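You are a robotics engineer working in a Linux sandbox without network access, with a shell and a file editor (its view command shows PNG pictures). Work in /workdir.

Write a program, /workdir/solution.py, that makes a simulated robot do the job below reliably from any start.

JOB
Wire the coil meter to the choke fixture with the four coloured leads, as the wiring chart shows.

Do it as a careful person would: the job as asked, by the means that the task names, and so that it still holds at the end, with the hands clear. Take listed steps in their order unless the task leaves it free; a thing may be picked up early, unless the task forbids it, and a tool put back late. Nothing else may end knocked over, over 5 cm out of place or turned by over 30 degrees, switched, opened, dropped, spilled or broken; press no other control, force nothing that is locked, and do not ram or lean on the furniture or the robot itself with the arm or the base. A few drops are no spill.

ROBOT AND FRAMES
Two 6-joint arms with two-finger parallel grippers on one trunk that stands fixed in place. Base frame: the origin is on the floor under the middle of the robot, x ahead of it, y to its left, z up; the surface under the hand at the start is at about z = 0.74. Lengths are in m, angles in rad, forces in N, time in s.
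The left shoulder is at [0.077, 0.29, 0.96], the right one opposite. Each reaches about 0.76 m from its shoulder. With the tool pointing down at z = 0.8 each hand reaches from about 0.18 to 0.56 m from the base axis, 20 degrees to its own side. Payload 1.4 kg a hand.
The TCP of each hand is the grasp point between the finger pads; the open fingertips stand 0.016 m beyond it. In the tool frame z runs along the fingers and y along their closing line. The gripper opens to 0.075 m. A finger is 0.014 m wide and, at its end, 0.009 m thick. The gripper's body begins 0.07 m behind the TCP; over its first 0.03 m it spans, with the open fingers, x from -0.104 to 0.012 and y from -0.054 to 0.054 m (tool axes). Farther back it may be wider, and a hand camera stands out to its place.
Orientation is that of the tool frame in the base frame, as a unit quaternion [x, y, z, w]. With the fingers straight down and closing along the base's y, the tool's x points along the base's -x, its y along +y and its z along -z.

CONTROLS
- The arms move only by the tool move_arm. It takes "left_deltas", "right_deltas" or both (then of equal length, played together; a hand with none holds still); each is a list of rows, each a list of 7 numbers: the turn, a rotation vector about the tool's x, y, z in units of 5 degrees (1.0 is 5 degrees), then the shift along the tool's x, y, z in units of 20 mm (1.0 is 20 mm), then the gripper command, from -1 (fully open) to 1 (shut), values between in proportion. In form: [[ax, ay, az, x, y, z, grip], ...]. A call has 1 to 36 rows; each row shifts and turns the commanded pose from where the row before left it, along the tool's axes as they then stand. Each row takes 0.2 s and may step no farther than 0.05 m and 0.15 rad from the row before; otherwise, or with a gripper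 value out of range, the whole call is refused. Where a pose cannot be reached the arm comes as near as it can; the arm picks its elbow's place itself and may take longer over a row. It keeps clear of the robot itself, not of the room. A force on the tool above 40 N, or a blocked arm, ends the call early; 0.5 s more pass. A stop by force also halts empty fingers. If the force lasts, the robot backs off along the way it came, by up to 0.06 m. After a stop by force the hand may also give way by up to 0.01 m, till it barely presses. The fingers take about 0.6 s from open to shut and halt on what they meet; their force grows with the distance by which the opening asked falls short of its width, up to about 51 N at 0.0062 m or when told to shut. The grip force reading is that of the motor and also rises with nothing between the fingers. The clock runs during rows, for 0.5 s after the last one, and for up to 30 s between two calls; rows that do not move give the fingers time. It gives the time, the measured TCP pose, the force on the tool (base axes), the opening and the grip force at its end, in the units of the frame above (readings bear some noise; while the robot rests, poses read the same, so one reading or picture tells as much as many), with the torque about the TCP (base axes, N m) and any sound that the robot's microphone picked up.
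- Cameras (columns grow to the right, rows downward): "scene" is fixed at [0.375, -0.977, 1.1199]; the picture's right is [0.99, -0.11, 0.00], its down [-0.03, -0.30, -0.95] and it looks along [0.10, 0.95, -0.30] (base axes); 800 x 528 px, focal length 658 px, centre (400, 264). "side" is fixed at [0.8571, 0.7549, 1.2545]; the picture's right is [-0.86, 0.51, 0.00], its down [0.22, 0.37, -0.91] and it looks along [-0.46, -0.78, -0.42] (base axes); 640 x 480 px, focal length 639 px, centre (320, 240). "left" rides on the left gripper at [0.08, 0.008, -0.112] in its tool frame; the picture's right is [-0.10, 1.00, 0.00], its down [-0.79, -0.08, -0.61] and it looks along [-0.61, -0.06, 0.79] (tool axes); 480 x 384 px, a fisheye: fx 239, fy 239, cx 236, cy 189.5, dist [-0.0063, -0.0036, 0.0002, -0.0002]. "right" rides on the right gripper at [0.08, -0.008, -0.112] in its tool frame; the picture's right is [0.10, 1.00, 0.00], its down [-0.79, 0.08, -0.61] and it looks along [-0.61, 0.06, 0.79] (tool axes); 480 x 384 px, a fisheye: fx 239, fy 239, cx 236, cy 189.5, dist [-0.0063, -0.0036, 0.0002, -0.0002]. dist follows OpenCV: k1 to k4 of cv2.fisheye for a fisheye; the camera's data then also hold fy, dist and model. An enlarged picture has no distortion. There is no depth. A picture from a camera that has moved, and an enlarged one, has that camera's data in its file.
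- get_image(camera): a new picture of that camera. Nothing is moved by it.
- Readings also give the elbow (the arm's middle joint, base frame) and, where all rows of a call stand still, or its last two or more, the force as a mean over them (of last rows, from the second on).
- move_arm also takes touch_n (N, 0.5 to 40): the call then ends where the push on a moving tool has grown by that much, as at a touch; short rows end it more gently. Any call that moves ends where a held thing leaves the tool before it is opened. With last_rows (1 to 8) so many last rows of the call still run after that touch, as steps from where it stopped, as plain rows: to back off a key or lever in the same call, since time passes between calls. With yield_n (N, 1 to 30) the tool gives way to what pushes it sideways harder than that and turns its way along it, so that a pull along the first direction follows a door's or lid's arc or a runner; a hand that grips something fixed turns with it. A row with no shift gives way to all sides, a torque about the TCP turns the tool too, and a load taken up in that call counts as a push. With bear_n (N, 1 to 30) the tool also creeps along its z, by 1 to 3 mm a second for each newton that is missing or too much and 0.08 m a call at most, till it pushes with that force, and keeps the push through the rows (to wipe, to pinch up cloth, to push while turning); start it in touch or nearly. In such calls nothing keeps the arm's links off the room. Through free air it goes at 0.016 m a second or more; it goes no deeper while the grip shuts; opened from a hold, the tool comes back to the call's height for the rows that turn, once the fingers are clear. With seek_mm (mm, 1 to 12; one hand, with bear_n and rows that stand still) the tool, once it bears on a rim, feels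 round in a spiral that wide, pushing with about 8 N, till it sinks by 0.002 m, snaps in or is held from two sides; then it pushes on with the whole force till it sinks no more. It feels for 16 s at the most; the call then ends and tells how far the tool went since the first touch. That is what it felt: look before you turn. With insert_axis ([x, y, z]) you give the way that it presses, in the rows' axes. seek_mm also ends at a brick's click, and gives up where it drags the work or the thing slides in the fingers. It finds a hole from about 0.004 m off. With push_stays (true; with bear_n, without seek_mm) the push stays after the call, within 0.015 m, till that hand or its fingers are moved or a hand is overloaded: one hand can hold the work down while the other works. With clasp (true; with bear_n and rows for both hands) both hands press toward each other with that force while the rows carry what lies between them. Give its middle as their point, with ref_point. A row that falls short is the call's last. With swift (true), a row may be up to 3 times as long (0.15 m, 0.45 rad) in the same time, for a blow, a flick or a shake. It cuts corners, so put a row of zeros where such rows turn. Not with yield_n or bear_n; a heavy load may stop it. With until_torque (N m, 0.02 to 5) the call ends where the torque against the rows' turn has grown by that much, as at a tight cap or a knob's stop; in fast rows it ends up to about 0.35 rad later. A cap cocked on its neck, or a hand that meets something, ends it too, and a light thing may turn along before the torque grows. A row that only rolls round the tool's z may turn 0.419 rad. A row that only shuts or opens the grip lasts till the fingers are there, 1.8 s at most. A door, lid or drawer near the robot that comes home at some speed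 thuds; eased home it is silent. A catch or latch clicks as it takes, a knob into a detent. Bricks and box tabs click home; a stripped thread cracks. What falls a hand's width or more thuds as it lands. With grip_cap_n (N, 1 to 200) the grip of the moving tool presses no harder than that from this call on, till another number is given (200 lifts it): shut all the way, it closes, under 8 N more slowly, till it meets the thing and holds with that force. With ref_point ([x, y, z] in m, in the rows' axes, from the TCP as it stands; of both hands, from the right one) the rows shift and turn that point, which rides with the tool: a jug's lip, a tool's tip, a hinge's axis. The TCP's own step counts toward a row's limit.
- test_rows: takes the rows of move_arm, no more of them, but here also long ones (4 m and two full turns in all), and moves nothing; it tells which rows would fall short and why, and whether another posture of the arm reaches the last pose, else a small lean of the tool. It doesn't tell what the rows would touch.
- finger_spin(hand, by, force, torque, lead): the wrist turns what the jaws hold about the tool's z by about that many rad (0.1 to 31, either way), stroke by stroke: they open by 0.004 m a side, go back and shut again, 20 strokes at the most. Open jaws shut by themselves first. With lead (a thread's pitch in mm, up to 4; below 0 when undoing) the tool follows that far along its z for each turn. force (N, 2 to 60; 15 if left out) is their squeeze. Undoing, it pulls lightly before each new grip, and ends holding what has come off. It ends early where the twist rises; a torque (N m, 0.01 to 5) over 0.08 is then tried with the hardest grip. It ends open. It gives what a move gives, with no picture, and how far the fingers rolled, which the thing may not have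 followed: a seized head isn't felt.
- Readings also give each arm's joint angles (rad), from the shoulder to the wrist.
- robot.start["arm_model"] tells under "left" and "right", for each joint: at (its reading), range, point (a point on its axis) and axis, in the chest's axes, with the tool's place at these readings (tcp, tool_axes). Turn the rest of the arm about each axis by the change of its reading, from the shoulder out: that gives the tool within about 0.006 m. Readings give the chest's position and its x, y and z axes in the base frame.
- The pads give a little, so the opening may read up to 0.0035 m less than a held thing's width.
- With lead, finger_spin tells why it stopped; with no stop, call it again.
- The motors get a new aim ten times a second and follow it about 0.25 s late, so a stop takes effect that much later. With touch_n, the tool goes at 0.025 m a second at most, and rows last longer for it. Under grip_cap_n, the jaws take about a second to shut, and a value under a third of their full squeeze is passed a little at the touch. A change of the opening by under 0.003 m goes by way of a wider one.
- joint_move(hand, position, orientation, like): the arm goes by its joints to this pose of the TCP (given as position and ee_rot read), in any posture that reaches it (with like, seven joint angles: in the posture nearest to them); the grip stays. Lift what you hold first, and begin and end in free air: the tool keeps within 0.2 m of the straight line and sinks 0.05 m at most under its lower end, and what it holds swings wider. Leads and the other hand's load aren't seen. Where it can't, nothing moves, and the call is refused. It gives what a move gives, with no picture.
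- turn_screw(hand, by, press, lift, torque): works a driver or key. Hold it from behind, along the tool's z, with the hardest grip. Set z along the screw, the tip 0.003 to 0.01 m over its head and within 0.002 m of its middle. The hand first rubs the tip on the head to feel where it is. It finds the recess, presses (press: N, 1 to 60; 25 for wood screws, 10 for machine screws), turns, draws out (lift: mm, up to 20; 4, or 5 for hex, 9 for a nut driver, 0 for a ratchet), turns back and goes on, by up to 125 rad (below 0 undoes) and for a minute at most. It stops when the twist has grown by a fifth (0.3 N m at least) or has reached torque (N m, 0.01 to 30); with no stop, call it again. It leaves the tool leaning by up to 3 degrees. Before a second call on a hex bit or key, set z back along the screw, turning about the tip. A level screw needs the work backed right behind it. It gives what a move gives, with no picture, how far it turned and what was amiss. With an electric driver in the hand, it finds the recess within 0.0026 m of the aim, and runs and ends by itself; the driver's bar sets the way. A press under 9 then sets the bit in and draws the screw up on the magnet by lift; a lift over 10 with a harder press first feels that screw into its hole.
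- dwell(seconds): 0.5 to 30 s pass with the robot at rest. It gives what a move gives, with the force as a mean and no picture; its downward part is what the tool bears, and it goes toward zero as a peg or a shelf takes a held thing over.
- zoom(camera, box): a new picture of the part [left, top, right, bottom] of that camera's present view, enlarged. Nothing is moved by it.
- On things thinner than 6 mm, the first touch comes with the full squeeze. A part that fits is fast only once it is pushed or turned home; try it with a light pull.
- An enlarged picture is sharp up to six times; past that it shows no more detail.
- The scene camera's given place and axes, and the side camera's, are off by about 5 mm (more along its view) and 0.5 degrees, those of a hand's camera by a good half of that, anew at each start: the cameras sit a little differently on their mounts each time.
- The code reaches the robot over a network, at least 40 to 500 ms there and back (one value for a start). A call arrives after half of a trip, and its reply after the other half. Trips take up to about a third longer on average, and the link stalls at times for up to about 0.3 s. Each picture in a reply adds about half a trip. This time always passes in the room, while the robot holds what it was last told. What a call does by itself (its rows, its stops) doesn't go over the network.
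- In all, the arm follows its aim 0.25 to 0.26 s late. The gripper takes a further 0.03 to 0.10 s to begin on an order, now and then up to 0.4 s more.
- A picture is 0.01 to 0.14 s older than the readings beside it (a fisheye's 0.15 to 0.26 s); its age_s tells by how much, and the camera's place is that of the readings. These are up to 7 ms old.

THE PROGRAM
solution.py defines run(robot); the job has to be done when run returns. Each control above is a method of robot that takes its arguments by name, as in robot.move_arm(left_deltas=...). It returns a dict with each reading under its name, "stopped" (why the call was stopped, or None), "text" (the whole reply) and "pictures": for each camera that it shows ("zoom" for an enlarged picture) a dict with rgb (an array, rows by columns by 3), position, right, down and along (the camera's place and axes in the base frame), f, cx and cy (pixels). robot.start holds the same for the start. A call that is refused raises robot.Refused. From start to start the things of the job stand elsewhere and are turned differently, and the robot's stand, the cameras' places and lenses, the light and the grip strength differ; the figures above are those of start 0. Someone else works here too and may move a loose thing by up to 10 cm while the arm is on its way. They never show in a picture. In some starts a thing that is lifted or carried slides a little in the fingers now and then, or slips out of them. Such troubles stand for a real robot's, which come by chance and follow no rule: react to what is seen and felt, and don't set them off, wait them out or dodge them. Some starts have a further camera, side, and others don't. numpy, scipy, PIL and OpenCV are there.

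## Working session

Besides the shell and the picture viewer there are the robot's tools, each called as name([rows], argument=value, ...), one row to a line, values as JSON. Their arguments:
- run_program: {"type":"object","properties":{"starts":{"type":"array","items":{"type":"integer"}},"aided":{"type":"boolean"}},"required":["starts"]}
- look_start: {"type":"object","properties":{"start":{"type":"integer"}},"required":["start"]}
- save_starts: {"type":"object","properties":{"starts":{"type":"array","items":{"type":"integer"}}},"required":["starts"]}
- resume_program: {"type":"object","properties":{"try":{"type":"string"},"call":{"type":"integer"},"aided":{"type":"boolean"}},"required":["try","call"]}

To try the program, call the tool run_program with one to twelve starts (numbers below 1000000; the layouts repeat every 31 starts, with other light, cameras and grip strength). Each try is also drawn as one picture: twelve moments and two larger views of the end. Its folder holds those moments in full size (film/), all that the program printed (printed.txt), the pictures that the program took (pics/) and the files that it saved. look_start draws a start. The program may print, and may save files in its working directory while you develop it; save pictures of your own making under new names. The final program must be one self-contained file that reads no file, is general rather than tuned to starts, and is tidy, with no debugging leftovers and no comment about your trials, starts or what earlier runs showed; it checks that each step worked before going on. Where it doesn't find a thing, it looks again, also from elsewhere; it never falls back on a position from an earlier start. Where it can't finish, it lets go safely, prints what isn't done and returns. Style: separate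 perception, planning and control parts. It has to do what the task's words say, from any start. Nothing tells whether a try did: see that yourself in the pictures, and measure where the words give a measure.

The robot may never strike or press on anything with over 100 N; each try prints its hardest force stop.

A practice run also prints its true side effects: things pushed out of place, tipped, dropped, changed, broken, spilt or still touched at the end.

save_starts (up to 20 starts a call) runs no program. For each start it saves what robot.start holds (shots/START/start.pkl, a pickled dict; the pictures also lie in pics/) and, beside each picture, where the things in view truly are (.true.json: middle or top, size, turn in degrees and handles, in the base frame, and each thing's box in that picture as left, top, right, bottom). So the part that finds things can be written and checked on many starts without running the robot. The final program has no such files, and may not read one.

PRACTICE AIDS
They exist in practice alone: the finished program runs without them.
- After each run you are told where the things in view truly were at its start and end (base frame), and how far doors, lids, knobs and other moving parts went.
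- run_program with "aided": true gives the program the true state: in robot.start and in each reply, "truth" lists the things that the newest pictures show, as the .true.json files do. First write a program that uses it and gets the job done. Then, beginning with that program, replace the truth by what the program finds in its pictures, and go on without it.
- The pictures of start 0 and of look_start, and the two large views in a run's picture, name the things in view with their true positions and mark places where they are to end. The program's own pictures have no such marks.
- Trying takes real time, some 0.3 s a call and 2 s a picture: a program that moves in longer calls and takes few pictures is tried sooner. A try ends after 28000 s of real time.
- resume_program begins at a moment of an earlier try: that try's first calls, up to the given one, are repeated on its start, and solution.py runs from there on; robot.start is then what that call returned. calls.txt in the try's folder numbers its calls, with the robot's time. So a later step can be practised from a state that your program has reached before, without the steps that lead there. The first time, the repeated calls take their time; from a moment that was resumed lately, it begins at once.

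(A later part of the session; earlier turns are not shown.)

```bash
cd /workdir; cat src/p50_room.py src/p55_grips.py
```

```text
# ======================================================================
# Planning: room for the hands
# ======================================================================

Block = namedtuple("Block", "pose low high")


def tool_axes(azimuth, tilt):
    """Fingers down and leaning by tilt towards the azimuth, with the camera behind them."""
    return rotation(azimuth * UP) @ rotation([0, -tilt, 0]) @ np.diag([-1.0, 1.0, -1.0])


def hand_shape(opening):
    """Balls that fill out a hand: x, y, z in the tool frame, and radius."""
    balls = []
    for z, rear in np.linspace((FINGERTIP, -FINGER_HALF), (-0.054, -0.095), 11):
        half = finger_profile(z)[0] / 2
        balls += [(x, side * (opening / 2 + half), z - half / 2, half) for side in (-1, 1)
                  for x in np.linspace(rear + half, FINGER_HALF, 2 + int(-rear / 0.012))]
    balls += [(x, y, -0.085, 0.022) for x in np.linspace(-0.09, 0, 4)
              for y in np.linspace(-0.04, 0.04, 4)]
    balls += [(-0.044, 0, z, 0.04) for z in (-0.12, -0.15, -0.18)]
    balls += [(x, 0, -0.134, 0.016) for x in (0.02, 0.045, 0.07)] + [(0.096, 0, -0.131, 0.024)]
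    return np.array(balls)


def hands_apart(tool, other):
    """The gap between two hands."""
    balls = hand_shape(0.03)
    gaps = np.linalg.norm(tool.apply(balls[:, :3])[:, None] - other.apply(balls[:, :3]), axis=2)
    return float(np.min(gaps - balls[:, 3] - balls[:, 3:]))


class Room:
    """What the hands have to keep clear of: trunk, bench, boxes, plugs and the bench's back."""

    TRUNK = Block(Pose(np.zeros(3)), (-1, -0.42, 0), (0.148, 0.42, 0.9))
    TABLE = Block(Pose(np.zeros(3)), (-1, -2, 0), (2, 2, BENCH - 0.006))
    UNEXPLORED = Block(Pose(np.zeros(3)), (0.3, -2, 0), (2, 2, BENCH + 0.11))

    def __init__(self, boxes, standing=(), lying=(), cables=()):
        self.boxes = [Block(pose, low, high) for kind, pose in boxes.items() for low, high in
                      (((BOX_FRONT, -BOX_HALF, BENCH - kind.top), (BOX_BACK, BOX_HALF, 0)),
                       *kind.parts)]
        back = boxes[METER].p[0] + BOX_BACK + 0.025 if METER in boxes else 0.55
        self.back = Block(Pose([back, 0, BENCH], rotation([0, 0.45, 0])), (0, -2, -1), (1, 2, 1))
        size = np.array([PLUG_RADIUS, PLUG_RADIUS, PLUG_HALF])
        self.standing = [Block(pose, -size - 0.015 * UP, size) for pose in standing]
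        self.lying = [Block(pose, -size, size) for pose in lying]
        self.cables = np.reshape(cables, (-1, 3))
        self.blocks = [self.TRUNK, self.TABLE, self.back, *self.boxes, *self.standing]
        if len(boxes) < len(KINDS):
            self.blocks.append(self.UNEXPLORED)

    @staticmethod
    def distances(points, blocks):
        """From each point to the nearest block; negative inside one."""
        nearest = np.full(len(points), np.inf)
        for pose, low, high in blocks:
            local = pose.local(points)
            out = np.maximum(low - local, local - high)
            nearest = np.minimum(nearest, np.linalg.norm(np.maximum(out, 0), axis=1)
                                 + np.minimum(out.max(axis=1), 0))
        return nearest

    def clearance(self, tool, opening, blocks=None):
        """How far a hand is from touching anything."""
        balls = hand_shape(round(opening, 3))
        return float(np.min(self.distances(tool.apply(balls[:, :3]), self.blocks if blocks is None else blocks)
                            - balls[:, 3]))

    def in_sight(self, eye, point, margin=0.0):
        line = np.linspace(point, point + 0.2 * unit(eye - point), 60)
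        return self.distances(line, [self.back, *self.boxes, *self.standing]).min() > margin

    def resting_place(self, eye, ray):
        """Where a plug seen along a ray would lie; None if that is no place for a loose plug."""
        line = np.linspace(eye, eye + ray * (BENCH + PLUG_RADIUS - eye[2]) / ray[2], 200)
        on_box = np.flatnonzero(self.distances(line - PLUG_RADIUS * UP, self.boxes) < 0)
        line = line[:on_box[0] + 1] if len(on_box) else line
        return line[-1] if self.distances(line, [self.TRUNK, self.back]).min() > 0 else None

    def cables_at(self, plug, before, behind, beside):
        """Whether a cable lies within a rectangle around a lying plug."""
        _, y, z = plug.local(self.cables).T
        return bool(np.any((np.abs(y) < beside) & (z < before) & (z > -behind)))


class Arm:
    """An arm as the planner sees it, in true joint angles."""

    ELBOW = (0.5, 2.95)

    def __init__(self, side, chain, estimate):
        self.side, self.chain, self.estimate = side, chain, estimate
        self.sign = np.sign(chain.points[0, 1])

    @property
    def offsets(self):
        return self.estimate.offsets(self.side)

    def limits(self, margin):
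        low = self.chain.limits[:, 0] + np.maximum(self.offsets, 0)
        high = self.chain.limits[:, 1] + np.minimum(self.offsets, 0)
        low[2], high[2] = self.ELBOW
        return low + margin, high - margin

    def nearest(self, pose, margin=0.03):
        return np.clip(self.chain.angles(pose), *self.limits(margin))

    def reaches(self, pose, margin=0.05):
        q, (low, high) = self.chain.angles(pose), self.limits(margin)
        return bool(np.all((low <= q) & (q <= high)))

    def outward(self, point):
        """The heading from the shoulder to a point."""
        return heading(point - self.chain.points[0])

    def line(self, start, goal):
        """Joint angles along the straight way between two poses."""
        distance, angle = start.gap(goal)
        count = 1 + int(max(distance / 0.03, angle / 0.12))
        return [self.nearest(start.towards(goal, (k + 1) / count)) for k in range(count)]

    def raised(self, pose, opening, floor):
        """Joint angles above a pose with all of the hand over a floor, and leaning less."""
        balls = hand_shape(round(opening, 3))
        lean, q = pose.R[:, 2], self.nearest(pose)
        tilt = angle_between(lean, -UP)
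        eased = pose.turned(rotation(unit(np.cross(lean, -UP)) * max(tilt - 0.6, 0)), pose.p)
        for _ in range(4):
            short = floor - np.min(self.chain.pose(q).apply(balls[:, :3])[:, 2] - balls[:, 3])
            if short > 0.004:
                eased = eased.shifted(short * UP)
                q = self.nearest(eased)
        return q

    def route(self, room, start, goal, opening, lowest):
        """Joint angles that lead over everything, and at least as high as lowest, to the goal."""
        best, widest = None, -np.inf
        for floor in np.arange(lowest, BENCH + 0.24, 0.03):
            up, down = (self.raised(pose, opening, floor) for pose in (start, goal))
            count = 2 + int(np.abs(down - up).max() / 0.08)
            margin = min(room.clearance(self.chain.pose(q), opening)
                         for q in np.linspace(up, down, count))
            if margin > widest:
                best, widest = (up, down), margin
            if margin > 0.03:
                break
        up, down = best
        return [*self.line(start, self.chain.pose(up)), down, *self.line(self.chain.pose(down), goal)]

    def viewpoint(self, room, target, distance, tilts=(10, 20, 30, 0, 40), swing=0.0):
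        """A pose from which the hand's camera sees a target clear of the fingers."""
        sight, camera = unit(np.array([-0.3, 0, 0.95])), np.array([0.08, 0, -0.112])
        for back in (0, -0.04, 0.04, 0.08):
            for tilt in np.radians(tilts):
                for share in (0.5, 0, 1):
                    axes = tool_axes(share * self.outward(target) + swing, tilt)
                    pose = Pose(target - axes @ (camera + (distance + back) * sight), axes)
                    if self.reaches(pose) and room.clearance(pose, 0.075) > 0.03:
                        return pose
        return None

    def watching_poses(self, room, socket, azimuth):
        """Poses, high on this arm's side, from which to watch the other hand at a socket."""
        camera = np.array([0.08, 0, -0.112])
        for askew, distance in itertools.product((15, 30, 0, -15, 42, -30), (0.4, 0.46, 0.52)):
            facing = azimuth - self.sign * np.radians(90 - askew)
            eye = socket - distance * bearing(facing) + 0.26 * UP
            if not all(room.in_sight(eye, socket + up * UP, 0.005) for up in (0.015, 0.03)):
                continue
            poses = (Pose(eye - axes @ camera, axes) for axes in (
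                tool_axes(facing + self.sign * ahead, tilt) for ahead in (0.5, 0.25, 0) for tilt in (0.7, 0.85)))
            yield from itertools.islice((pose for pose in poses if self.reaches(pose)
                                         and room.clearance(pose, 0.075) > 0.05), 1)


# ======================================================================
# Planning: taking, turning over and plugging in
# ======================================================================
# A lying plug is taken with the fingers leaning towards its pin, so that a quarter turn of the
# wrist stands it upright. That grip pushes it in until it stands by itself; a steeper grip then
# presses it home. A plug that cannot be taken that way is first moved to where it can.

TIP_MARGIN = 0.0013
FIRST_STOP, SEATED_GAP = 0.004, 0.0018
STAND_FORCE, HOME_FORCE, STEADYING_FORCE, MOST_PULL = 5.5, 18.0, 8.0, 16.0
CAGE_OPENING, PASSING_OPENING = 0.016, 0.026
JOINT_STIFFNESS = np.array([80.0, 80.0, 80.0, 10.0, 10.0, 10.0])

# aside is how far the middle of the fingers is beside the plug, to take in a second one.
Grip = namedtuple("Grip", "tilt reversed aside", defaults=(False, 0.0))
PLUGGING_GRIP = Grip(np.radians(-32))
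MOVING_GRIPS = [Grip(np.radians(tilt), reverse) for reverse in (False, True)
                for tilt in (0, 12, -12, 24, 34)]
Bench = namedtuple("Bench", "front right left")

# An arm takes a tracked plug with a grip. If spot is given it lays the plug there, and either
# changes to the plugging grip (regrip) or leaves it to be taken anew. With a length it takes
# the cable instead, that far behind the plug.
Pick = namedtuple("Pick", "arm track grip spot regrip length", defaults=(0.0,))


def grip_pose(plug, grip, lift=0.0):
    """The tool's pose on a lying plug, with the fingertips by lift above what it lies on."""
    axes = tool_axes(heading(plug.R[:, 2]) + (0 if grip.reversed else np.pi), grip.tilt)
    height = lift + TIP_MARGIN + FINGER_HALF * abs(np.sin(grip.tilt))
    return Pose(plug.apply([height - PLUG_RADIUS, grip.aside, 0]) - FINGERTIP * axes[:, 2], axes)


def held_pose(grip):
    """Where a plug sits in the hand with a grip."""
    plug = lying_plug(np.zeros(3), 0)
    return grip_pose(plug, grip).inverse() @ plug


def loaded(arm, q, point, force):
    """How much farther the soft joints have to be sent to push with a force at a point."""
    return arm.chain.jacobian(q, point)[:3].T @ force / JOINT_STIFFNESS


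def can_press(arm, room, tool, socket, force):
    """Whether the arm reaches a pose, and the farther pose that makes it push, with room to spare."""
    if not arm.reaches(tool) or room.clearance(tool, PASSING_OPENING) < 0.002:
        return False
    q = arm.chain.angles(tool)
    farther = arm.chain.pose(q + loaded(arm, q, socket, -force * UP))
    return arm.reaches(farther, 0.02) and room.clearance(farther, 0.013, [Room.TRUNK]) > 0.008


def homing_pose(arm, room, socket, azimuth):
    """The steepest grip on a standing plug that can press it home."""
    for tilt in np.radians([20, 26, 32, 38, 44]):
        axes = tool_axes(azimuth, tilt)
        tool = Pose(socket + (FIRST_STOP + PLUG_HALF - 0.001) * UP - FINGERTIP * axes[:, 2], axes)
        if can_press(arm, room, tool, socket, HOME_FORCE):
            return tool
    return None


def plugging_azimuth(arm, room, box, socket, held=held_pose(PLUGGING_GRIP)):
    """The direction from which an arm best brings a plug to a socket; None if it cannot."""
    square, outward = heading(box.R[:, 0]), arm.outward(socket)
    for azimuth in sorted(square + np.radians(np.arange(-50, 51, 5)),
                          key=lambda a: (a - square) ** 2 + 0.6 * (a - outward) ** 2):
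        tool = upright_plug(socket, azimuth, FIRST_STOP) @ held.inverse()
        if (can_press(arm, room, tool, socket, STAND_FORCE)
                and arm.reaches(tool.shifted(0.04 * UP)) and homing_pose(arm, room, socket, azimuth)):
            return azimuth
    return None


def can_take(arm, room, plug, grip, slack=0.0):
    """Whether an arm can set its fingers round a plug; slack is room to spare."""
    tool, more = grip_pose(plug, grip, 0.008), 2 * abs(grip.aside)
    others = [block for block in room.lying if all(
        np.linalg.norm(block.pose.p - plug.apply([0, y, 0])) > 0.01 + more for y in (0, 2 * grip.aside))]
    return (all(arm.reaches(tool.shifted(up * UP), 0.03 + 5 * slack) for up in (-0.008, 0.02))
            and room.clearance(tool, 0.024 + more, [room.TRUNK, room.back, *room.boxes, *room.standing])
            > 0.003 + slack
            and (not others or room.clearance(grip_pose(plug, grip), 0.018 + more, others) > 0.5 * slack))


def taking_pose(arm, room, track, grip, slack, most_skew=0.3):
    """A plug's pose, turned as little as lets an arm take it (the fingers square it up); or None."""
    skews = sorted(0.07 * np.arange(-7, 8), key=abs)
    poses = (lying_plug(track.pose.p, heading(track.pose.R[:, 2]) + skew)
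             for skew in skews if abs(skew) <= most_skew)
    return next((plug for plug in poses if can_take(arm, room, plug, grip, slack)), None)


def laying_spots(room, plug, socket, mate, bench, margin=0.03):
    """Free places on the bench for a plug: those clear of cables first, and the nearest first."""
    others = [block for block in room.lying if np.linalg.norm(block.pose.p - plug.p) > 0.01]
    x, y, turn = (v.ravel() for v in np.meshgrid(np.arange(bench.front + 0.01 + margin, 0.48, 0.015),
                                                 np.arange(bench.right, bench.left, 0.03),
                                                 np.radians(np.arange(-75, 76, 15))))
    places = np.column_stack([x, y, np.full(len(x), BENCH + PLUG_RADIUS)])
    pins = -np.column_stack([np.cos(turn), np.sin(turn), 0 * turn])
    free = np.all([room.distances(places + along * pins, others + room.boxes) > margin
                   for along in (0.025, -0.015)], axis=0)
    if mate is not None:
        free &= np.linalg.norm(places - mate, axis=1) < 0.36
    costs = (np.linalg.norm(places - plug.p, axis=1) + 0.4 * np.linalg.norm(places - socket, axis=1)
             + 0.05 * np.abs(turn) + 0.07 * np.arccos(np.clip(pins @ plug.R[:, 2], -1, 1)))
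    crossed = []
    for k in np.flatnonzero(free)[np.argsort(costs[free])]:
        spot = lying_plug(places[k], np.pi + turn[k])
        if room.cables_at(spot, 0.035, 0.04, 0.025):
            crossed.append(spot)
        else:
            yield spot
    yield from crossed


def possible_picks(arms, pluggers, room, tracks, socket, mate, bench):
    """Ways to get one of some plugs ready for a socket, the most direct first."""
    tracks = sorted(tracks, key=lambda track: np.linalg.norm(track.pose.p - socket))
    for track, arm in itertools.product(tracks, pluggers):
        plug = taking_pose(arm, room, track, PLUGGING_GRIP, 0.003)
        if plug and plug.p[2] < BENCH + 0.015 and not room.cables_at(plug, 0.012, 0.03, 0.018):
            yield Pick(arm, track, PLUGGING_GRIP, None, False)
    for regrip, track in itertools.product((True, False), tracks):
        plug = levelled(track.pose)
        holds = [(arm, grip) for grip in MOVING_GRIPS for arm in (pluggers if regrip else arms)
                 if not (regrip and grip.reversed) and taking_pose(arm, room, track, grip, 0.002)]
        for spot in laying_spots(room, plug, socket, mate, bench):
            if not holds:
                break
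            takers = [arm for arm in pluggers
                      if can_take(arm, room, spot, PLUGGING_GRIP, 0.006 if regrip else 0.015)]
            for arm, grip in list(holds):
                if (arm in takers if regrip else takers) and can_take(arm, room, spot, grip, 0.005):
                    holds.remove((arm, grip))
                    yield Pick(arm, track, grip, spot, regrip)


def run_in(arm, room, tool, direction):
    """Poses by which a hand sinks to a pose along a direction, so that a cable trails behind."""
    for run in (0.09, 0.06, 0.03, 0):
        way = [tool.shifted(up * UP - share * run * direction)
               for share, up in ((1, 0.045), (0.5, 0.018), (0, 0.008))]
        if all(arm.reaches(pose, 0.02) and room.clearance(pose, 0.013) > 0.008 for pose in way[:2]):
            break
    return way


def steadying_pose(arm, room, box, other):
    """A pose with the shut fingertips on a box's front, far to this arm's side and clear of the other hand."""
    for aside, tilt, share in itertools.product((0.085, 0.054, 0.018), np.radians([25, 35, 45]), (1, 0.6)):
        point = box.apply([0.8 * LABEL_X, arm.sign * aside, 0])
        axes = tool_axes(share * arm.outward(point), tilt)
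        tool = Pose(point + FINGER_HALF * np.sin(tilt) * UP - FINGERTIP * axes[:, 2], axes)
        if can_press(arm, room, tool.shifted(0.005 * UP), point, STEADYING_FORCE) and hands_apart(tool, other) > 0.045:
            return tool
    return None


def hoisting_picks(arm, room, tracks, anchor, mate, bench):
    """Ways to take a lead that is caught under a box, and to lay it down well to the side."""
    aim = lying_plug([0.36, anchor[1] + 0.28 * arm.sign, BENCH], np.pi)
    tracks = sorted(tracks, key=lambda track: abs(levelled(track.pose).local(anchor)[1]))
    for track, tilt in itertools.product(tracks, np.radians([24, 12, 0, -12])):
        if taking_pose(arm, room, track, Grip(tilt), 0.003):
            spots = (spot for spot in laying_spots(room, aim, aim.p, mate, bench)
                     if all(can_take(arm, room, spot, grip, 0.01) for grip in (Grip(tilt), PLUGGING_GRIP)))
            yield from (Pick(arm, track, Grip(tilt), spot, False) for spot in itertools.islice(spots, 1))


def hoisting_path(arm, start, anchor, mate, onward):
    """Joint angles that raise a lead over the anchor, where it leaves a box, and lay it out again.

    Pulled straight up, the lead takes the box's weight off itself and does not drag it along.
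    The wrist rolls so that the pull cannot swivel the plug in the fingers.
    """
    offset = (anchor - start.p) * [1, 1, 0]
    places = [anchor - 0.025 * unit(offset) + rise * UP for rise in (0.14, 0.25, 0.35, 0.45, 0.57)]
    places += [np.array([x, anchor[1] + out * arm.sign, BENCH + rise])
               for x, out, rise in ((0.37, 0.17, 0.55), (0.5, 0.22, 0.25))]
    poses = [start, start.shifted(0.3 * offset + 0.07 * UP)]
    for place in places:
        roll = rotation(arm.sign * min(5 * (place[2] - BENCH - 0.14), 1.5) * UP)
        leans = (Pose(place, tool_axes(arm.outward(place), tilt) @ roll) for tilt in np.arange(0.4, 1.9, 0.1))
        if mate is None or np.linalg.norm(place - mate) < 0.47:
            poses += itertools.islice(filter(arm.reaches, leans), 1)
    return [q for a, b in itertools.pairwise([*poses, *onward]) for q in arm.line(a, b)]


def spreading_picks(arms, room, tracks):
    """Ways to take a plug together with another that lies too close beside it."""
    for track, other in itertools.product(tracks, room.lying):
        _, aside, along = levelled(track.pose).local(other.pose.p)
        if 0.007 < abs(aside) < 0.026 and abs(along) < 0.025:
            for tilt, arm in itertools.product(np.radians([0, 12, -12, 24, 34]), arms):
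                if taking_pose(arm, room, track, Grip(tilt, False, aside / 2), 0.002):
                    yield Pick(arm, track, Grip(tilt, False, aside / 2), None, False)


def dragging_picks(arms, room, holds, socket, mate, bench):
    """Ways to take a lead by its cable and lay its plug in the open."""
    for (hold, length), arm, grip in itertools.product(holds, arms, MOVING_GRIPS):
        if can_take(arm, room, hold, grip, 0.004) and not room.cables_at(hold, 0.015, 0.015, 0.018):
            places = (spot.shifted(-length * spot.R[:, 2])
                      for spot in itertools.islice(laying_spots(room, hold, socket, mate, bench, 0.06), 600))
            place = next((place for place in places if can_take(arm, room, place, grip, 0.01)), None)
            if place:
                yield Pick(arm, expected(hold, [0] * 3, [0, 0]), grip, place, False, length)


def squared(held):
    """A plug's pose in the hand once the closing fingers have squared it up between them."""
    pin = unit(held.R[:, 2] * [1, 0, 1])
    return Pose(held.p * [1, 0, 1], turn_onto(held.R[:, 2], pin) @ held.R)
```

```bash
cd /workdir; cat src/p00_head.py src/p30_plugs.py; cat tmp/lib.py
```

```text
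"""Wire the coil meter to the choke fixture with four leads, as the wiring chart shows."""
import copy
import functools
import itertools
from collections import namedtuple

import cv2
import numpy as np
from scipy.cluster.hierarchy import fclusterdata
from scipy.sparse.csgraph import dijkstra
from scipy.spatial.distance import cdist
from scipy.spatial.transform import Rotation

cv2.setNumThreads(1)

# ======================================================================
# Geometry
# ======================================================================

UP = np.array([0.0, 0.0, 1.0])


def unit(v):
    return v / (np.linalg.norm(v, axis=-1, keepdims=True) + 1e-12)


def rotation(vector):
    """Rotation matrix of a rotation vector."""
    return cv2.Rodrigues(np.asarray(vector, float))[0]


def rotation_vector(matrix):
    return Rotation.from_matrix(matrix).as_rotvec()


def nearest_rotation(matrix):
    u, _, vt = np.linalg.svd(np.asarray(matrix, float))
    return u @ vt


def turn_onto(a, b):
    """The smallest rotation that takes the direction a to the direction b."""
    axis = np.cross(a, b)
    return rotation(unit(axis) * np.arctan2(np.linalg.norm(axis), np.dot(a, b)))


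def angle_between(a, b):
    return float(np.arccos(np.clip(np.dot(unit(a), unit(b)), -1.0, 1.0)))


def heading(v):
    return float(np.arctan2(v[1], v[0]))


def bearing(angle):
    """The level unit vector with this heading."""
    return np.array([np.cos(angle), np.sin(angle), 0.0])


def wrap(angle):
    return (angle + np.pi) % (2 * np.pi) - np.pi


class Pose:
    """A rigid placement: position p and axes R (as columns)."""

    def __init__(self, p, R=None):
        self.p = np.array(p, float)
        self.R = np.eye(3) if R is None else np.array(R, float)

    def __matmul__(self, other):
        return Pose(self.apply(other.p), self.R @ other.R)

    def apply(self, points):
        return np.asarray(points) @ self.R.T + self.p

    def local(self, points):
        return (np.asarray(points) - self.p) @ self.R

    def inverse(self):
        return Pose(-self.p @ self.R, self.R.T)

    def shifted(self, shift):
        return Pose(self.p + shift, self.R)

    def turned(self, turn, about):
        return Pose(about + turn @ (self.p - about), turn @ self.R)

    def towards(self, other, share):
        turn = rotation(share * rotation_vector(other.R @ self.R.T))
        return Pose(self.p + share * (other.p - self.p), turn @ self.R)

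    def gap(self, other):
        """Distance and angle to another pose."""
        return (float(np.linalg.norm(other.p - self.p)),
                float(np.linalg.norm(rotation_vector(other.R @ self.R.T))))




# ======================================================================
# Perception: the fingers
# ======================================================================

# A finger's outline as its camera sees it: tool x, distance out from the pad, tool z.
FINGER_CORNERS = 1e-3 * np.array([[7.6, 15.95, -36.2], [5.9, 7.47, -11.35], [6.2, 2.58, 14.8],
                                  [6.2, 0, 14.8], [-6.7, 0, 14.8], [-28, 0, -15.2]])
FINGERTIP, FINGER_HALF = 0.0148, 0.0065
Fingers = namedtuple("Fingers", "pose width")


def finger_profile(z):
    """How thick a finger is, and how far back along the tool's x it reaches, at the tool's z."""
    return (np.interp(z, [-0.036, -0.011, FINGERTIP], [0.016, 0.0076, 0.0026]),
            np.interp(z, [-0.054, -0.015, FINGERTIP], [-0.095, -0.028, -FINGER_HALF]))


def behind_fingers(fingers, eye, points, margin=0.0008):
    lines = points[:, None] + np.linspace(0, 0.045, 31)[:, None] * unit(eye - points)[:, None]
    x, y, z = np.moveaxis(fingers.pose.local(lines), -1, 0)
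    out, (thick, rear) = np.abs(y) - fingers.width / 2, finger_profile(z)
    return np.any((out > -margin) & (out < thick + margin) & (x > rear - margin)
                  & (x < FINGER_HALF + margin) & (z < FINGERTIP + margin), axis=1)


def finger_edges(opening):
    edges = []
    for side in (-1, 1):
        corners = (FINGER_CORNERS + [0, opening / 2, 0]) * [1, side, 1]
        for k, count, out in ((0, 16, (0, side, 0)), (1, 16, (0, side, 0)), (2, 3, (0, 0, 1)),
                              (4, 16, (0, -side, 0))):
            run = corners[k + 1] - corners[k]
            edges += [(corners[k] + share * run, unit(run), out)
                      for share in np.linspace(0, 1, count + 4)[2:-2]]
    return np.array(edges).transpose(1, 0, 2)


def locate_camera(view, opening):
    """Where a hand camera truly sits, from its view of the fingers (all in the tool frame)."""
    points, tangents, rising = finger_edges(opening)
    image = 50 * np.log(view.rgb.max(axis=2) + 15)
    _, normals = edge_normals(view, points, tangents, rising)
    ahead, sideways = unit(-view.pose.p), np.array([0.0, 1.0, 0.0])
    grid = np.stack(np.meshgrid(np.arange(-18, 19, 2), *[np.arange(-12, 13)] * 2), axis=-1)
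    shifts = 1e-3 * grid.reshape(-1, 3) @ [ahead, np.cross(ahead, sideways), sideways]
    pixels = view.project(points + shifts[:, None])
    smooth = cv2.GaussianBlur(image, (0, 0), 1.5)
    contrast = sample(smooth, pixels + 2.5 * normals) - sample(smooth, pixels - 2.5 * normals)
    guess = Pose(shifts[np.clip(contrast, -20, 20).mean(axis=1).argmax()])
    fit = fit_outline(view, image,
                      lambda pose: (pose.apply(points), tangents, rising, np.ones(len(points))),
                      guess, [0.01] * 3 + [1e-5] * 3, [4, 3, 2, 1.5], 4)
    return view.pose.p - fit.pose.p if fit.met.mean() > 0.55 else None


# ======================================================================
# Perception: the plugs
# ======================================================================

# A plug's frame: origin amid its body, z along the pin, y level or along the closing line.
PLUG_RADIUS, PLUG_HALF, SLEEVE_LENGTH, PIN_LENGTH = 0.0065, 0.015, 0.01, 0.014
COLOURS = ("red", "yellow", "blue", "green")

# What is known of a plug: its pose, the covariance of three shifts and three turns along its
# own axes, and the share of its outline that was last seen.
Track = namedtuple("Track", "pose doubt seen")


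def expected(pose, shifts, turns):
    """A track from a pose and the doubt in it: three shifts, and the turns about x and y."""
    return Track(pose, np.diag(np.r_[shifts, turns, 1e-3] ** 2), 0.0)


def widened(track, shifts, turns):
    return track._replace(doubt=track.doubt + expected(track.pose, shifts, turns).doubt)


def tint(rgb, colour):
    """How strongly pixels have a lead's colour: about 50 on the lead, under 10 elsewhere."""
    r, g, b = np.moveaxis(rgb, -1, 0)
    excess = {"red": r - np.maximum(g, b) - 1.5 * np.maximum(g - b, 0),
              "yellow": np.minimum(r, g) - b - np.abs(r - g),
              "blue": b - np.maximum(r, g),
              "green": 1.3 * (g - np.maximum(r, b))}[colour]
    return (100 * np.maximum(excess, 0) / (np.maximum(np.maximum(r, g), b) + 15)).astype(np.float32)


def coloured(rgb, colour):
    """From 0 to 1: whether pixels belong to a lead of this colour."""
    return np.clip((tint(rgb, colour) - 12) / 16, 0, 1)


def lying_plug(place, pin_heading, pitch=0.0):
    """The pose of a plug on its side, with x upwards and the pin raised by pitch."""
    pin = bearing(pin_heading)
    return Pose(place, np.column_stack([UP, np.cross(pin, UP), pin]) @ rotation([0, pitch, 0]))


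def levelled(plug):
    return lying_plug(plug.p, heading(plug.R[:, 2]))


def upright_plug(socket, azimuth, gap):
    """The pose of a plug whose body is by gap over a socket, with x against the azimuth."""
    back = -bearing(azimuth)
    return Pose(socket + (gap + PLUG_HALF) * UP, np.column_stack([back, np.cross(-UP, back), -UP]))


def tip_of(plug):
    return plug.apply([0, 0, PLUG_HALF + PIN_LENGTH])


def plug_edges():
    """A plug's outline as seen from its x side: points, tangents and the way into the plug."""
    edges = []
    for across in np.array([[0, -1.0, 0], [0, 1.0, 0]]):
        edges += [(PLUG_RADIUS * across + z * UP, UP, -across)
                  for z in np.linspace(-0.9, 0.9, 20) * PLUG_HALF]
        edges += [(across * (0.004 - 0.0012 * share) - (PLUG_HALF + share * SLEEVE_LENGTH) * UP,
                   UP, -across) for share in np.linspace(0.25, 0.85, 6)]
        for end, shares in ((1, np.linspace(0.42, 0.8, 7)), (-1, np.linspace(0.68, 0.8, 4))):
            for share in shares:
                out = share * across + [np.sqrt(1 - share ** 2), 0, 0]
                edges.append((0.92 * PLUG_RADIUS * out + end * PLUG_HALF * UP, np.cross(UP, out),
                              -end * UP))
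    return np.array(edges).transpose(1, 0, 2)


PLUG_EDGES = plug_edges()


def plug_outline(eye, pose, fingers):
    """A plug's outline from an eye; parts hidden by its body or the fingers weigh nothing."""
    x, y, z = pose.local(eye)
    edges = PLUG_EDGES.copy()
    along = edges[0, :, 2]
    edges[:, along * z > 0, 0] *= -1
    beyond = (-along - PLUG_HALF) * np.hypot(x, y)
    shown = (beyond <= 0) | (beyond > 0.95 * PLUG_RADIUS * abs(z))
    points, tangents, rising = edges @ (pose.R @ rotation(np.arctan2(y, x) * UP)).T
    if fingers is not None:
        shown &= ~behind_fingers(fingers, eye, points + pose.p)
    return points + pose.p, tangents, rising, shown.astype(float)


def likely_turns(view, track):
    """Turns about a plug's x and y that its doubt allows and that look different, with their cost."""
    pose, spread = track.pose, np.sqrt(np.diag(track.doubt)[3:5])
    ranges = [0.1 * np.arange(-n, n + 1) for n in np.minimum(30 * spread, [31, 13]).astype(int)]
    turns = np.array(list(itertools.product(*ranges)))
    costs = np.sum((turns / spread) ** 2, axis=1)
    turns, costs = turns[np.argsort(costs)], np.sort(costs)
    axes = pose.R @ Rotation.from_euler("XY", turns).as_matrix()
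    looks = (view.project(pose.p + 0.02 * axes[..., 2]) - view.project(pose.p)) / view.scale_at(pose.p)
    _, firsts = np.unique(np.round(looks / 0.0018), axis=0, return_index=True)
    return [(axes[k], costs[k]) for k in firsts if costs[k] < 10]


def search_plug(view, image, track, fingers):
    """The pose within a track's doubt at which a plug's outline fits the image best.

    Colour behind the tail, and none before the pin, tell the two ends apart.
    """
    pose, scale = track.pose, view.scale_at(track.pose.p)
    middle, cell = view.project(pose.p), max(scale / 900, 1)
    slopes = (view.project(pose.apply(1e-4 * np.eye(3))) - middle).T / 1e-4
    spread = slopes @ track.doubt[:3, :3] @ slopes.T + cell ** 2 * np.eye(2)
    reach, size = int(3 * np.sqrt(spread.diagonal().max()) / cell), int(0.05 * scale / cell)
    grid = cell * np.stack(np.meshgrid(*[np.arange(-reach - size, reach + size + 1)] * 2), axis=-1)
    patch = sample(cv2.GaussianBlur(image, (0, 0), 0.4 * cell), middle + grid)
    layers = np.array([*np.moveaxis(edge_directions(patch), -1, 0), np.clip(patch / 40, 0, 1)])
    windows = np.lib.stride_tricks.sliding_window_view(layers, (2 * reach + 1,) * 2, axis=(1, 2))
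    offsets = grid[size:-size, size:-size]
    far = np.sum(offsets @ np.linalg.inv(spread) * offsets, axis=-1)
    penalty = np.float32(0.008 * far + (far > 10))
    marks = np.outer([-1, 1], np.linspace(0.024, 0.033, 4)).ravel()

    def gather(layer, pixels, weights):
        cells = np.clip(np.round((pixels - middle) / cell).astype(int) + size, 0, 2 * size)
        return np.tensordot(np.float32(weights), windows[layer, cells[:, 1], cells[:, 0]], 1)

    best, result = 0.2, None
    for axes, cost in likely_turns(view, track):
        points, tangents, rising, shown = plug_outline(view.pose.p, Pose(pose.p, axes), fingers)
        if shown.sum() < 16:
            continue
        pixels, normals = edge_normals(view, points, tangents, rising)
        score = (sum(gather(k, pixels, normals[:, k] * shown / shown.sum()) for k in (0, 1))
                 + gather(2, view.project(pose.p + np.outer(marks, axes[:, 2])), -0.04 * np.sign(marks))
                 - penalty - 0.008 * cost)
        if score.max() > best:
            best, offset = score.max(), offsets.reshape(-1, 2)[score.argmax()]
            shift = track.doubt[:3, :3] @ slopes.T @ np.linalg.solve(spread, offset)
            result = Pose(pose.apply(shift), axes)
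    return result


def sight_plug(view, colour, track, fingers=None, least=0.55):
    """A track improved by what a view shows; None if less than least of the outline is there."""
    image = np.minimum(tint(view.rgb, colour), 60)
    guess = search_plug(view, image, track, fingers)
    if guess is None:
        return None
    wide = max(2.5, 0.0018 * view.scale_at(guess.p))
    loose = np.clip(np.sqrt(np.diag(track.doubt)), [0.001] * 3 + [0.03, 0.03, 0], [0.01] * 3 + [0.2] * 3)
    fit = fit_outline(view, image, lambda pose: plug_outline(view.pose.p, pose, fingers), guess, loose,
                      [wide, 0.7 * wide, max(0.4 * wide, 2.2), 2.2], 2.0)
    seen = fit.met.sum() / max(plug_outline(view.pose.p, fit.pose, fingers)[3].sum(), 20)

    ray = fit.pose.local(view.pose.p)
    across = unit(np.cross(ray, UP))
    noise = 4 * fit.doubt + np.diag([0.0003] * 3 + [0.012] * 3) ** 2
    noise[:3, :3] += 0.03 ** 2 * np.outer(ray, ray)
    noise[3:, 3:] += 0.25 ** 2 * np.outer(across, across)
    change = np.eye(6)
    change[:3, :3] = fit.pose.R.T @ track.pose.R
    doubt = change @ track.doubt @ change.T
    x, y, z = track.pose.R.T @ fit.pose.R[:, 2]
    miss = np.r_[(fit.pose.p - track.pose.p) @ fit.pose.R, np.arctan2(-y, z), np.arcsin(x), 0]
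    kept = noise @ np.linalg.inv(doubt + noise)
    back = -kept @ miss
    note("sight", colour, seen, int(fit.met.sum()), miss * [1e3, 1e3, 1e3, 57.3, 57.3, 0], back * [1e3, 1e3, 1e3, 57.3, 57.3, 0])  # DEV
    if seen < least:
        return None
    return Track(fit.pose @ Pose(back[:3], rotation(back[3:])), kept @ doubt, seen)


def thick_spots(view, colour):
    """Rays to where a view from above shows a lead's colour as thick as a plug, thickest first."""
    plan = Plan(view, BENCH + PLUG_RADIUS, 0.0016)
    mask = plan.of(coloured(view.rgb, colour)) * plan.valid
    narrow, wide = (cv2.GaussianBlur(mask, (0, 0), blur / plan.cell) for blur in (0.005, 0.016))
    cells = peaks(np.where(wide < 0.6, narrow + 0.3 * wide, 0), 0.01 / plan.cell, 0.55)
    return [unit(plan.points[cell] - view.pose.p) for cell in cells[:8]]


def plug_near(view, colour, place, depth_doubt, pitch_doubt, least):
    """The plug, lying any way round, whose middle a view shows at about this place; or None."""
    prior = expected(lying_plug(place, 0), [0.003] * 3, [3, pitch_doubt])
    ray = unit(prior.pose.local(view.pose.p))
    prior.doubt[:3, :3] += depth_doubt ** 2 * np.outer(ray, ray)
    return sight_plug(view, colour, prior, least=least)


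def cable_points(view, colour):
    """Where a view from above shows a lead, as points on the bench."""
    mask = coloured(view.rgb, colour) > 0.4
    points = view.on_level(np.argwhere(mask)[:, ::-1], BENCH)
    return 0.004 * np.unique(np.round(points / 0.004), axis=0)


def cable_runs(points, plugs):
    """The unbroken runs of cable points that lead away from some plugs."""
    near = points[np.linalg.norm(points - plugs[0], axis=1) < 0.36]
    labels = fclusterdata(np.vstack([plugs, near])[:, :2], 0.013, "distance")
    return [run for label in set(labels[:len(plugs)]) if len(run := near[labels[len(plugs):] == label])]


def cable_holds(points, end):
    """Where a cable lies straight and alone, posed like a plug pointing to its end, and how far that is."""
    points = points[np.linalg.norm(points - end, axis=1) < 0.22]
    if not len(points):
        return
    apart = cdist(points, points)
    ways = dijkstra(apart * (apart < 0.013), indices=np.linalg.norm(points - end, axis=1).argmin())
    for way in np.arange(0.06, 0.2, 0.015):
        k = np.abs(ways - way).argmin()
        around = apart[k] < 0.02
        if abs(ways[k] - way) < 0.005 and around.sum() > 7 and np.ptp(ways[around]) < 0.06:
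            middle = points[around].mean(axis=0)
            hold = lying_plug(middle + PLUG_RADIUS * UP, heading(ways[around] @ (middle - points[around])))
            if np.abs(hold.local(points[around])[:, 1]).max() < 0.008:
                yield hold, way


def cable_at(view, colour, hold):
    """A hold on a cable, shifted sideways to where a close view shows the cable; or None."""
    points = view.on_level(np.argwhere(coloured(view.rgb, colour) > 0.5)[:, ::-1], BENCH + 0.003)
    _, aside, along = hold.local(points).T
    aside = aside[(np.abs(aside) < 0.02) & (np.abs(along) < 0.008)]
    return hold.shifted(np.median(aside) * hold.R[:, 1]) if len(aside) > 20 else None


def leads_beside(view, plug, opening):
    """Whether fingers with this opening would come down on some lead beside a plug."""
    across = np.outer([-1, 1], opening / 2 + np.array([0, 0.002, 0.004])).ravel()
    places = np.stack(np.meshgrid([-0.003], across, np.linspace(-0.018, 0.008, 9)), axis=-1)
    rgb = sample(view.rgb, view.project(plug.apply(places[:, 0])))
    return max(coloured(rgb, colour).max() for colour in COLOURS) > 0.6


def standing_gap(view, colour, socket, fingers=None):
    """How far the body of the plug in a socket is above the panel; None if there is none."""
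    plug = upright_plug(socket, heading(socket - view.pose.p), 0.003)
    track = sight_plug(view, colour, expected(plug, [0.0004, 0.0008, 0.004], [0.02, 0.02]), fingers, 0.45)
    return None if track is None else track.pose.p[2] - PLUG_HALF - socket[2]


def distinct(tracks):
    """The tracks that are not None, and of those that show the same plug only the first."""
    kept = []
    for track in filter(None, tracks):
        if all(np.linalg.norm(track.pose.p - other.pose.p) > 0.011 for other in kept):
            kept.append(track)
    return kept
import sys,pickle,json,time,glob,os
sys.path.insert(0,'/workdir/tmp')
exec(''.join(open(f).read() for f in sorted(glob.glob('/workdir/src/p[0-8]*.py'))))
np.set_printoptions(precision=3,suppress=True,linewidth=200)
from mont import mont
def start(st): return pickle.load(open(f'/workdir/shots/{st}/start.pkl','rb'))
def things(st):
    T={}
    for f in glob.glob(f'/workdir/shots/{st}/pics/*.true.json'):
        for t in json.load(open(f))['things']: T[(t['name'],tuple(t['centre']))]=t
    return list(T.values())
def true_box(T,kind):
    m=[t for t in T if kind.name in t['name']]
    if not m: return None
    m=m[0]; az=np.radians(m['yaw']+90); c=np.array(m['centre'])-0.035*bearing(az); c[2]=kind.top
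    return Pose(c,rotation(az*UP))
def dots(v,px,col=(255,0,255),im=None,k=1):
    if im is None: im=cv2.resize(v.rgb.clip(0,255).astype(np.uint8)[:,:,::-1].copy(),None,fx=k,fy=k,interpolation=cv2.INTER_CUBIC)
    for p in (np.asarray(px).reshape(-1,2)+.5)*k-.5:
        if np.abs(p).max()<1e4: cv2.circle(im,tuple(np.round(p*16).astype(int).tolist()),14,col,-1,cv2.LINE_AA,4)
    return im
def note(*a): print(*[round(x,3) if isinstance(x,float) else x for x in a])
class Run:
    def __init__(s,name):
        s.dir=glob.glob(f'/workdir/runs/*{name}')[0] if not os.path.isdir(f'/workdir/runs/{name}') else f'/workdir/runs/{name}'
        calls=[int(l.split()[0]) for l in open(s.dir+'/calls.txt') if l.split()[-1] in ('zoom','get_image')]
        files=sorted([f for f in glob.glob(s.dir+'/pics/*.png') if not os.path.basename(f).startswith('000')],key=lambda f:int(os.path.basename(f).split('_')[0]))
        s.files=dict(zip(calls,files)); s.rec={}
        with open(s.dir+'/views.pkl','rb') as f:
            while True:
                try: r=pickle.load(f)
                except EOFError: break
                s.rec[r['call']]=r
        s.log=open(s.dir+'/log.txt').read().split('\n')
    def img(s,n): return cv2.imread(s.files[n])
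    def view(s,n):
        d=json.load(open(s.files[n][:-4]+'.json')); d['rgb']=s.img(n)[:,:,::-1]
        v=View(d)
        if n in s.rec: v.pose=Pose(s.rec[n]['p'],s.rec[n]['R'])
        return v
    def tool(s,n): r=s.rec[n]; return Pose(r['p'],r['R'])@Pose(*r['mount']).inverse()
    def show(s,ns,out='a.png',cols=4,scale=1.0):
        T=[]
        for n in ns:
            n=min((k for k in s.files if k>=n),default=max(s.files)); im=s.img(n); cv2.putText(im,str(n),(5,25),0,.9,(255,0,255),2); T.append(cv2.resize(im,None,fx=scale,fy=scale,interpolation=cv2.INTER_AREA))
        mont(T,'/workdir/tmp/'+out,cols)
```

```bash
cd /workdir; cat src/p10_view.py src/p90_dev.py; cat tmp/t30.py | head -30; cat tmp/lg.sh
```

```text
# ======================================================================
# Perception: pictures
# ======================================================================

class View:
    """A picture with its camera model; the camera's axes are right, down, along."""

    def __init__(self, data):
        axes = np.transpose([data["right"], data["down"], data["along"]])
        self.pose = Pose(data["position"], nearest_rotation(axes))
        self.f = float(data["f"])
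        self.focal = np.array([self.f, data.get("fy", self.f)], float)
        self.centre = np.array([data["cx"], data["cy"]], float) - 0.5
        self.fisheye = np.array(data["dist"], float) if data.get("model") == "fisheye" else None
        self.rgb = np.asarray(data["rgb"], np.float32)
        self.green = np.ascontiguousarray(self.rgb[..., 1])
        self.size = np.array(self.rgb.shape[1::-1])

    def placed(self, pose):
        view = copy.copy(self)
        view.pose = pose
        return view

    def _stretch(self, angle):
        k, a = self.fisheye, angle * angle
        return 1 + a * (k[0] + a * (k[1] + a * (k[2] + a * k[3])))

    def project(self, points):
        q = self.pose.local(points)
        if self.fisheye is None:
            plane = q[..., :2] / np.maximum(q[..., 2:], 1e-4)
        else:
            radius = np.linalg.norm(q[..., :2], axis=-1, keepdims=True) + 1e-12
            angle = np.minimum(np.arctan2(radius, q[..., 2:]), 1.8)
            plane = q[..., :2] / radius * angle * self._stretch(angle)
        return plane * self.focal + self.centre

    def rays(self, pixels):
        plane = (np.asarray(pixels, float) - self.centre) / self.focal
        if self.fisheye is None:
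            q = np.concatenate([plane, np.ones_like(plane[..., :1])], -1)
        else:
            radius = np.linalg.norm(plane, axis=-1, keepdims=True) + 1e-12
            angle = radius
            for _ in range(4):
                angle = radius / self._stretch(angle)
            q = np.concatenate([plane / radius * np.sin(angle), np.cos(angle)], -1)
        return unit(q) @ self.pose.R.T

    def on_level(self, pixels, height):
        rays = self.rays(pixels)
        return self.pose.p + rays * (height - self.pose.p[2]) / np.minimum(rays[..., 2:], -0.02)

    def shows(self, pixels, margin=2):
        return np.all((pixels >= margin) & (pixels <= self.size - 1 - margin), axis=-1)

    def scale_at(self, point):
        """Pixels per metre at a point."""
        q = self.pose.local(point)
        return self.f / (np.linalg.norm(q) if self.fisheye is not None else max(q[2], 1e-3))


def sample(image, pixels):
    """Values of an image at a two-dimensional array of pixel positions."""
    pixels = np.asarray(pixels, np.float32)
    return cv2.remap(image, pixels[..., 0], pixels[..., 1], cv2.INTER_LINEAR,
                     borderMode=cv2.BORDER_REPLICATE)


class Plan:
    """A view redrawn as a map of one level: columns run along x, rows along y."""

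    def __init__(self, view, height, cell):
        grid = np.stack(np.meshgrid(*[np.linspace(0, n - 1, 25) for n in view.size]), axis=-1)
        reach = 1.25 * (view.pose.p[2] - height)
        seen = np.clip(view.on_level(grid, height), view.pose.p - reach, view.pose.p + reach)
        xs, ys = (np.arange(seen[..., k].min(), seen[..., k].max() + cell, cell) for k in (0, 1))
        self.cell = cell
        self.points = np.stack([*np.meshgrid(xs, ys), np.full((len(ys), len(xs)), height)], -1)
        self.pixels = view.project(self.points)
        self.valid = view.shows(self.pixels)

    def of(self, image):
        return sample(image, self.pixels)


def peaks(score, apart, least):
    """Cells of the local maxima of a score, best first."""
    size = 2 * int(apart) + 1
    cells = np.argwhere((score >= cv2.dilate(score, np.ones((size, size)))) & (score > least))
    return sorted(map(tuple, cells), key=lambda cell: -score[cell])


def edge_normals(view, points, tangents, rising):
    """Where modelled edges lie in a view, and their normals there towards the rising side."""
    pixels = view.project(points)
    normals = unit(view.project(points + 1e-4 * tangents) - pixels)[:, ::-1] * [1, -1]
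    side = np.sum((view.project(points + 1e-4 * rising) - pixels) * normals, axis=1)
    return pixels, normals * np.where(side < 0, -1, 1)[:, None]


def find_edges(image, pixels, normals, reach):
    """The clearest rise in value along each normal: its offset and its height."""
    offsets = np.arange(-reach - 2, reach + 2.01, 0.5)
    profile = sample(image, pixels[:, None] + offsets[None, :, None] * normals[:, None])
    rise = cv2.GaussianBlur(profile[:, 2:] - profile[:, :-2], (7, 1), 1.3)
    offsets = offsets[1:-1]
    favour = np.exp(-0.5 * (offsets / (reach + 1.0)) ** 2)
    best = np.argmax((rise * favour)[:, 2:-2], axis=1) + 2
    rows = np.arange(len(best))
    for _ in range(2):
        best = np.clip(best + np.argmax([rise[rows, best + k] for k in (-1, 0, 1)], axis=0) - 1,
                       1, len(offsets) - 2)
    before, peak, after = (rise[rows, best + k] for k in (-1, 0, 1))
    fine = np.clip(0.5 * (after - before) / np.maximum(2 * peak - before - after, 1e-6), -1, 1)
    is_peak = (peak >= before) & (peak >= after)
    return offsets[best] + 0.5 * fine, np.where(is_peak, np.maximum(peak, 0), 0)


Fit = namedtuple("Fit", "pose met doubt")


def fit_outline(view, image, outline, guess, spread, reaches, least_rise):
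    """Move a modelled thing until its outline lies on the picture's edges.

    outline(pose) gives points, their tangents, the directions in which the image's value
    rises, and weights. spread is the doubt in the guess: three shifts and
    three turns along the thing's own axes. The result tells which points met an edge, and
    the covariance that is left.
    """
    pose, stiffness = guess, 1 / np.asarray(spread) ** 2
    for reach in reaches:
        points, tangents, rising, weights = outline(pose)
        pixels, normals = edge_normals(view, points, tangents, rising)
        offsets, rise = find_edges(image, pixels, normals, reach)
        trust = weights * view.shows(pixels) * np.clip(rise / least_rise - 0.5, 0, 1)

        moves = [np.tile(axis, (len(points), 1)) for axis in pose.R.T]
        moves += [np.cross(axis, points - pose.p) for axis in pose.R.T]
        slopes = np.stack([np.sum((view.project(points + 1e-5 * m) - pixels) * normals, axis=1)
                           for m in moves], axis=1) / 1e-5
        drift = np.r_[(pose.p - guess.p) @ pose.R, rotation_vector(pose.R @ guess.R.T) @ pose.R]
        left = offsets
        for tolerance in reach * np.array([1.0, 0.6, 0.4, 0.3]) + 0.15:
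            w = trust / (1 + (left / tolerance) ** 2) ** 2 / max(tolerance, 0.7) ** 2
            doubt = np.linalg.inv((slopes.T * w) @ slopes + np.diag(stiffness))
            step = doubt @ (slopes.T @ (w * offsets) - stiffness * drift)
            left = offsets - slopes @ step
        pose = pose @ Pose(step[:3], rotation(step[3:]))
    return Fit(pose, (trust > 0.3 * weights) & (weights > 0) & (np.abs(left) < 1.2), doubt)


import time, pickle, sys
np.set_printoptions(precision=3, suppress=True, linewidth=250)
LIMIT = 900
DEVSTATE = {"calls": 0, "truth": [], "log": None, "clock": 0}


def _short(x):
    if isinstance(x, (float, np.floating)):
        return f"{x:.3f}" if abs(x) < 2 else f"{x:.1f}"
    if isinstance(x, np.ndarray):
        return "[" + " ".join(f"{v:.3f}" if np.abs(x).max() < 1.3 else f"{v:.1f}" for v in x.ravel()) + "]"
    if isinstance(x, (list, tuple)):
        return "(" + " ".join(map(_short, x)) + ")"
    return str(x)


def note(*a):
    if DEVSTATE["log"] is None:
        DEVSTATE["log"] = open("log.txt", "w")
    print(f"#{DEVSTATE['calls']} {DEVSTATE['clock']:.0f}s", *map(_short, a), file=DEVSTATE["log"], flush=True)


def odd(reply):
    return [l for l in reply["text"].split("\n") if not l.startswith(("left_", "right_", "chest", "clock", "left joints", "right joints", "truth"))] or ""


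def truth(colour):
    return [(np.array(t["centre"]), t.get("yaw"), t.get("tilt")) for t in DEVSTATE["truth"] if t["name"] == colour + " plug"]


def record(hand, view):
    with open("views.pkl", "ab") as f:
        pickle.dump(dict(call=DEVSTATE["calls"], side=hand.side, p=view.pose.p, R=view.pose.R, reading=hand.reading, state=hand.estimate.state.copy(),
                         mount=(hand.mount.p, hand.mount.R), width=hand.width, truth=DEVSTATE["truth"]), f)


class Recorder:
    def __init__(self, robot):
        self._robot, self.start, self.Refused = robot, robot.start, robot.Refused

    def __getattr__(self, name):
        def call(**kw):
            reply = getattr(self._robot, name)(**kw)
            DEVSTATE["calls"] += 1
            if DEVSTATE["calls"] == LIMIT:
                raise CannotFinish("dev limit")
            DEVSTATE["clock"] = reply.get("clock", DEVSTATE["clock"])
            if reply.get("pictures") and "truth" in reply:
                DEVSTATE["truth"] = reply["truth"]
            return reply
        return call
from lib import *
C={'red':(0,0,220),'yellow':(0,190,220),'blue':(220,60,0),'green':(0,160,0)}
ims=[]
for st in range(31):
    T=things(st); S=330
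    im=np.full((190,395,3),245,np.uint8)
    m=true_box(T,METER)
    y0=m.p[1] if m else 0.1
    def px(p): return (int((y0+0.49-p[1])*S),int((0.78-p[0])*S))
    if m: cv2.line(im,px([m.p[0]+.035-.25,y0+.48]),px([m.p[0]+.035-.25,y0-.71]),(150,150,150),1)
    for k in KINDS:
        b=true_box(T,k)
        if b: cv2.polylines(im,[np.array([px(b.apply([x,y,0])) for x,y in ((BOX_FRONT,-BOX_HALF),(BOX_FRONT,BOX_HALF),(BOX_BACK,BOX_HALF),(BOX_BACK,-BOX_HALF))])],True,(60,60,60),1,cv2.LINE_AA)
    for c in COLOURS:
        P=[t for t in T if t['name']==c+' plug']; L=[t for t in T if t['name']==c+' lead']
        for t in P:
            d=bearing(np.radians(t['yaw']+90)); p=np.array(t['centre'])
            cv2.line(im,px(p-.015*d),px(p+.015*d),C[c],4,cv2.LINE_AA); cv2.line(im,px(p),px(p+.28*d),C[c],1,cv2.LINE_AA)
        for t in L: cv2.circle(im,px(t['centre']),3,C[c],-1)
    for s in (.29,-.29): cv2.circle(im,px([.077,s]),int(.45*S),(200,200,200),1)
    cv2.putText(im,str(st),(3,18),0,.6,(0,0,0),2); cv2.rectangle(im,(0,0),(394,189),(0,0,0),1); ims.append(im)
mont(ims,'/workdir/tmp/a.png',4)
#!/bin/bash
# lg.sh RUN from to [pattern]
awk -v a=$2 -v b=$3 '{n=substr($1,2)+0} n>=a && n<=b' /workdir/runs/$1/log.txt | grep -E "${4:- (PICK|stand|DONE|watcher|no|home|take|Moved|SNAG|CHECK) }" | sed 's/((\[/[/; s/\.000//g' | cut -c1-${W:-200}
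```

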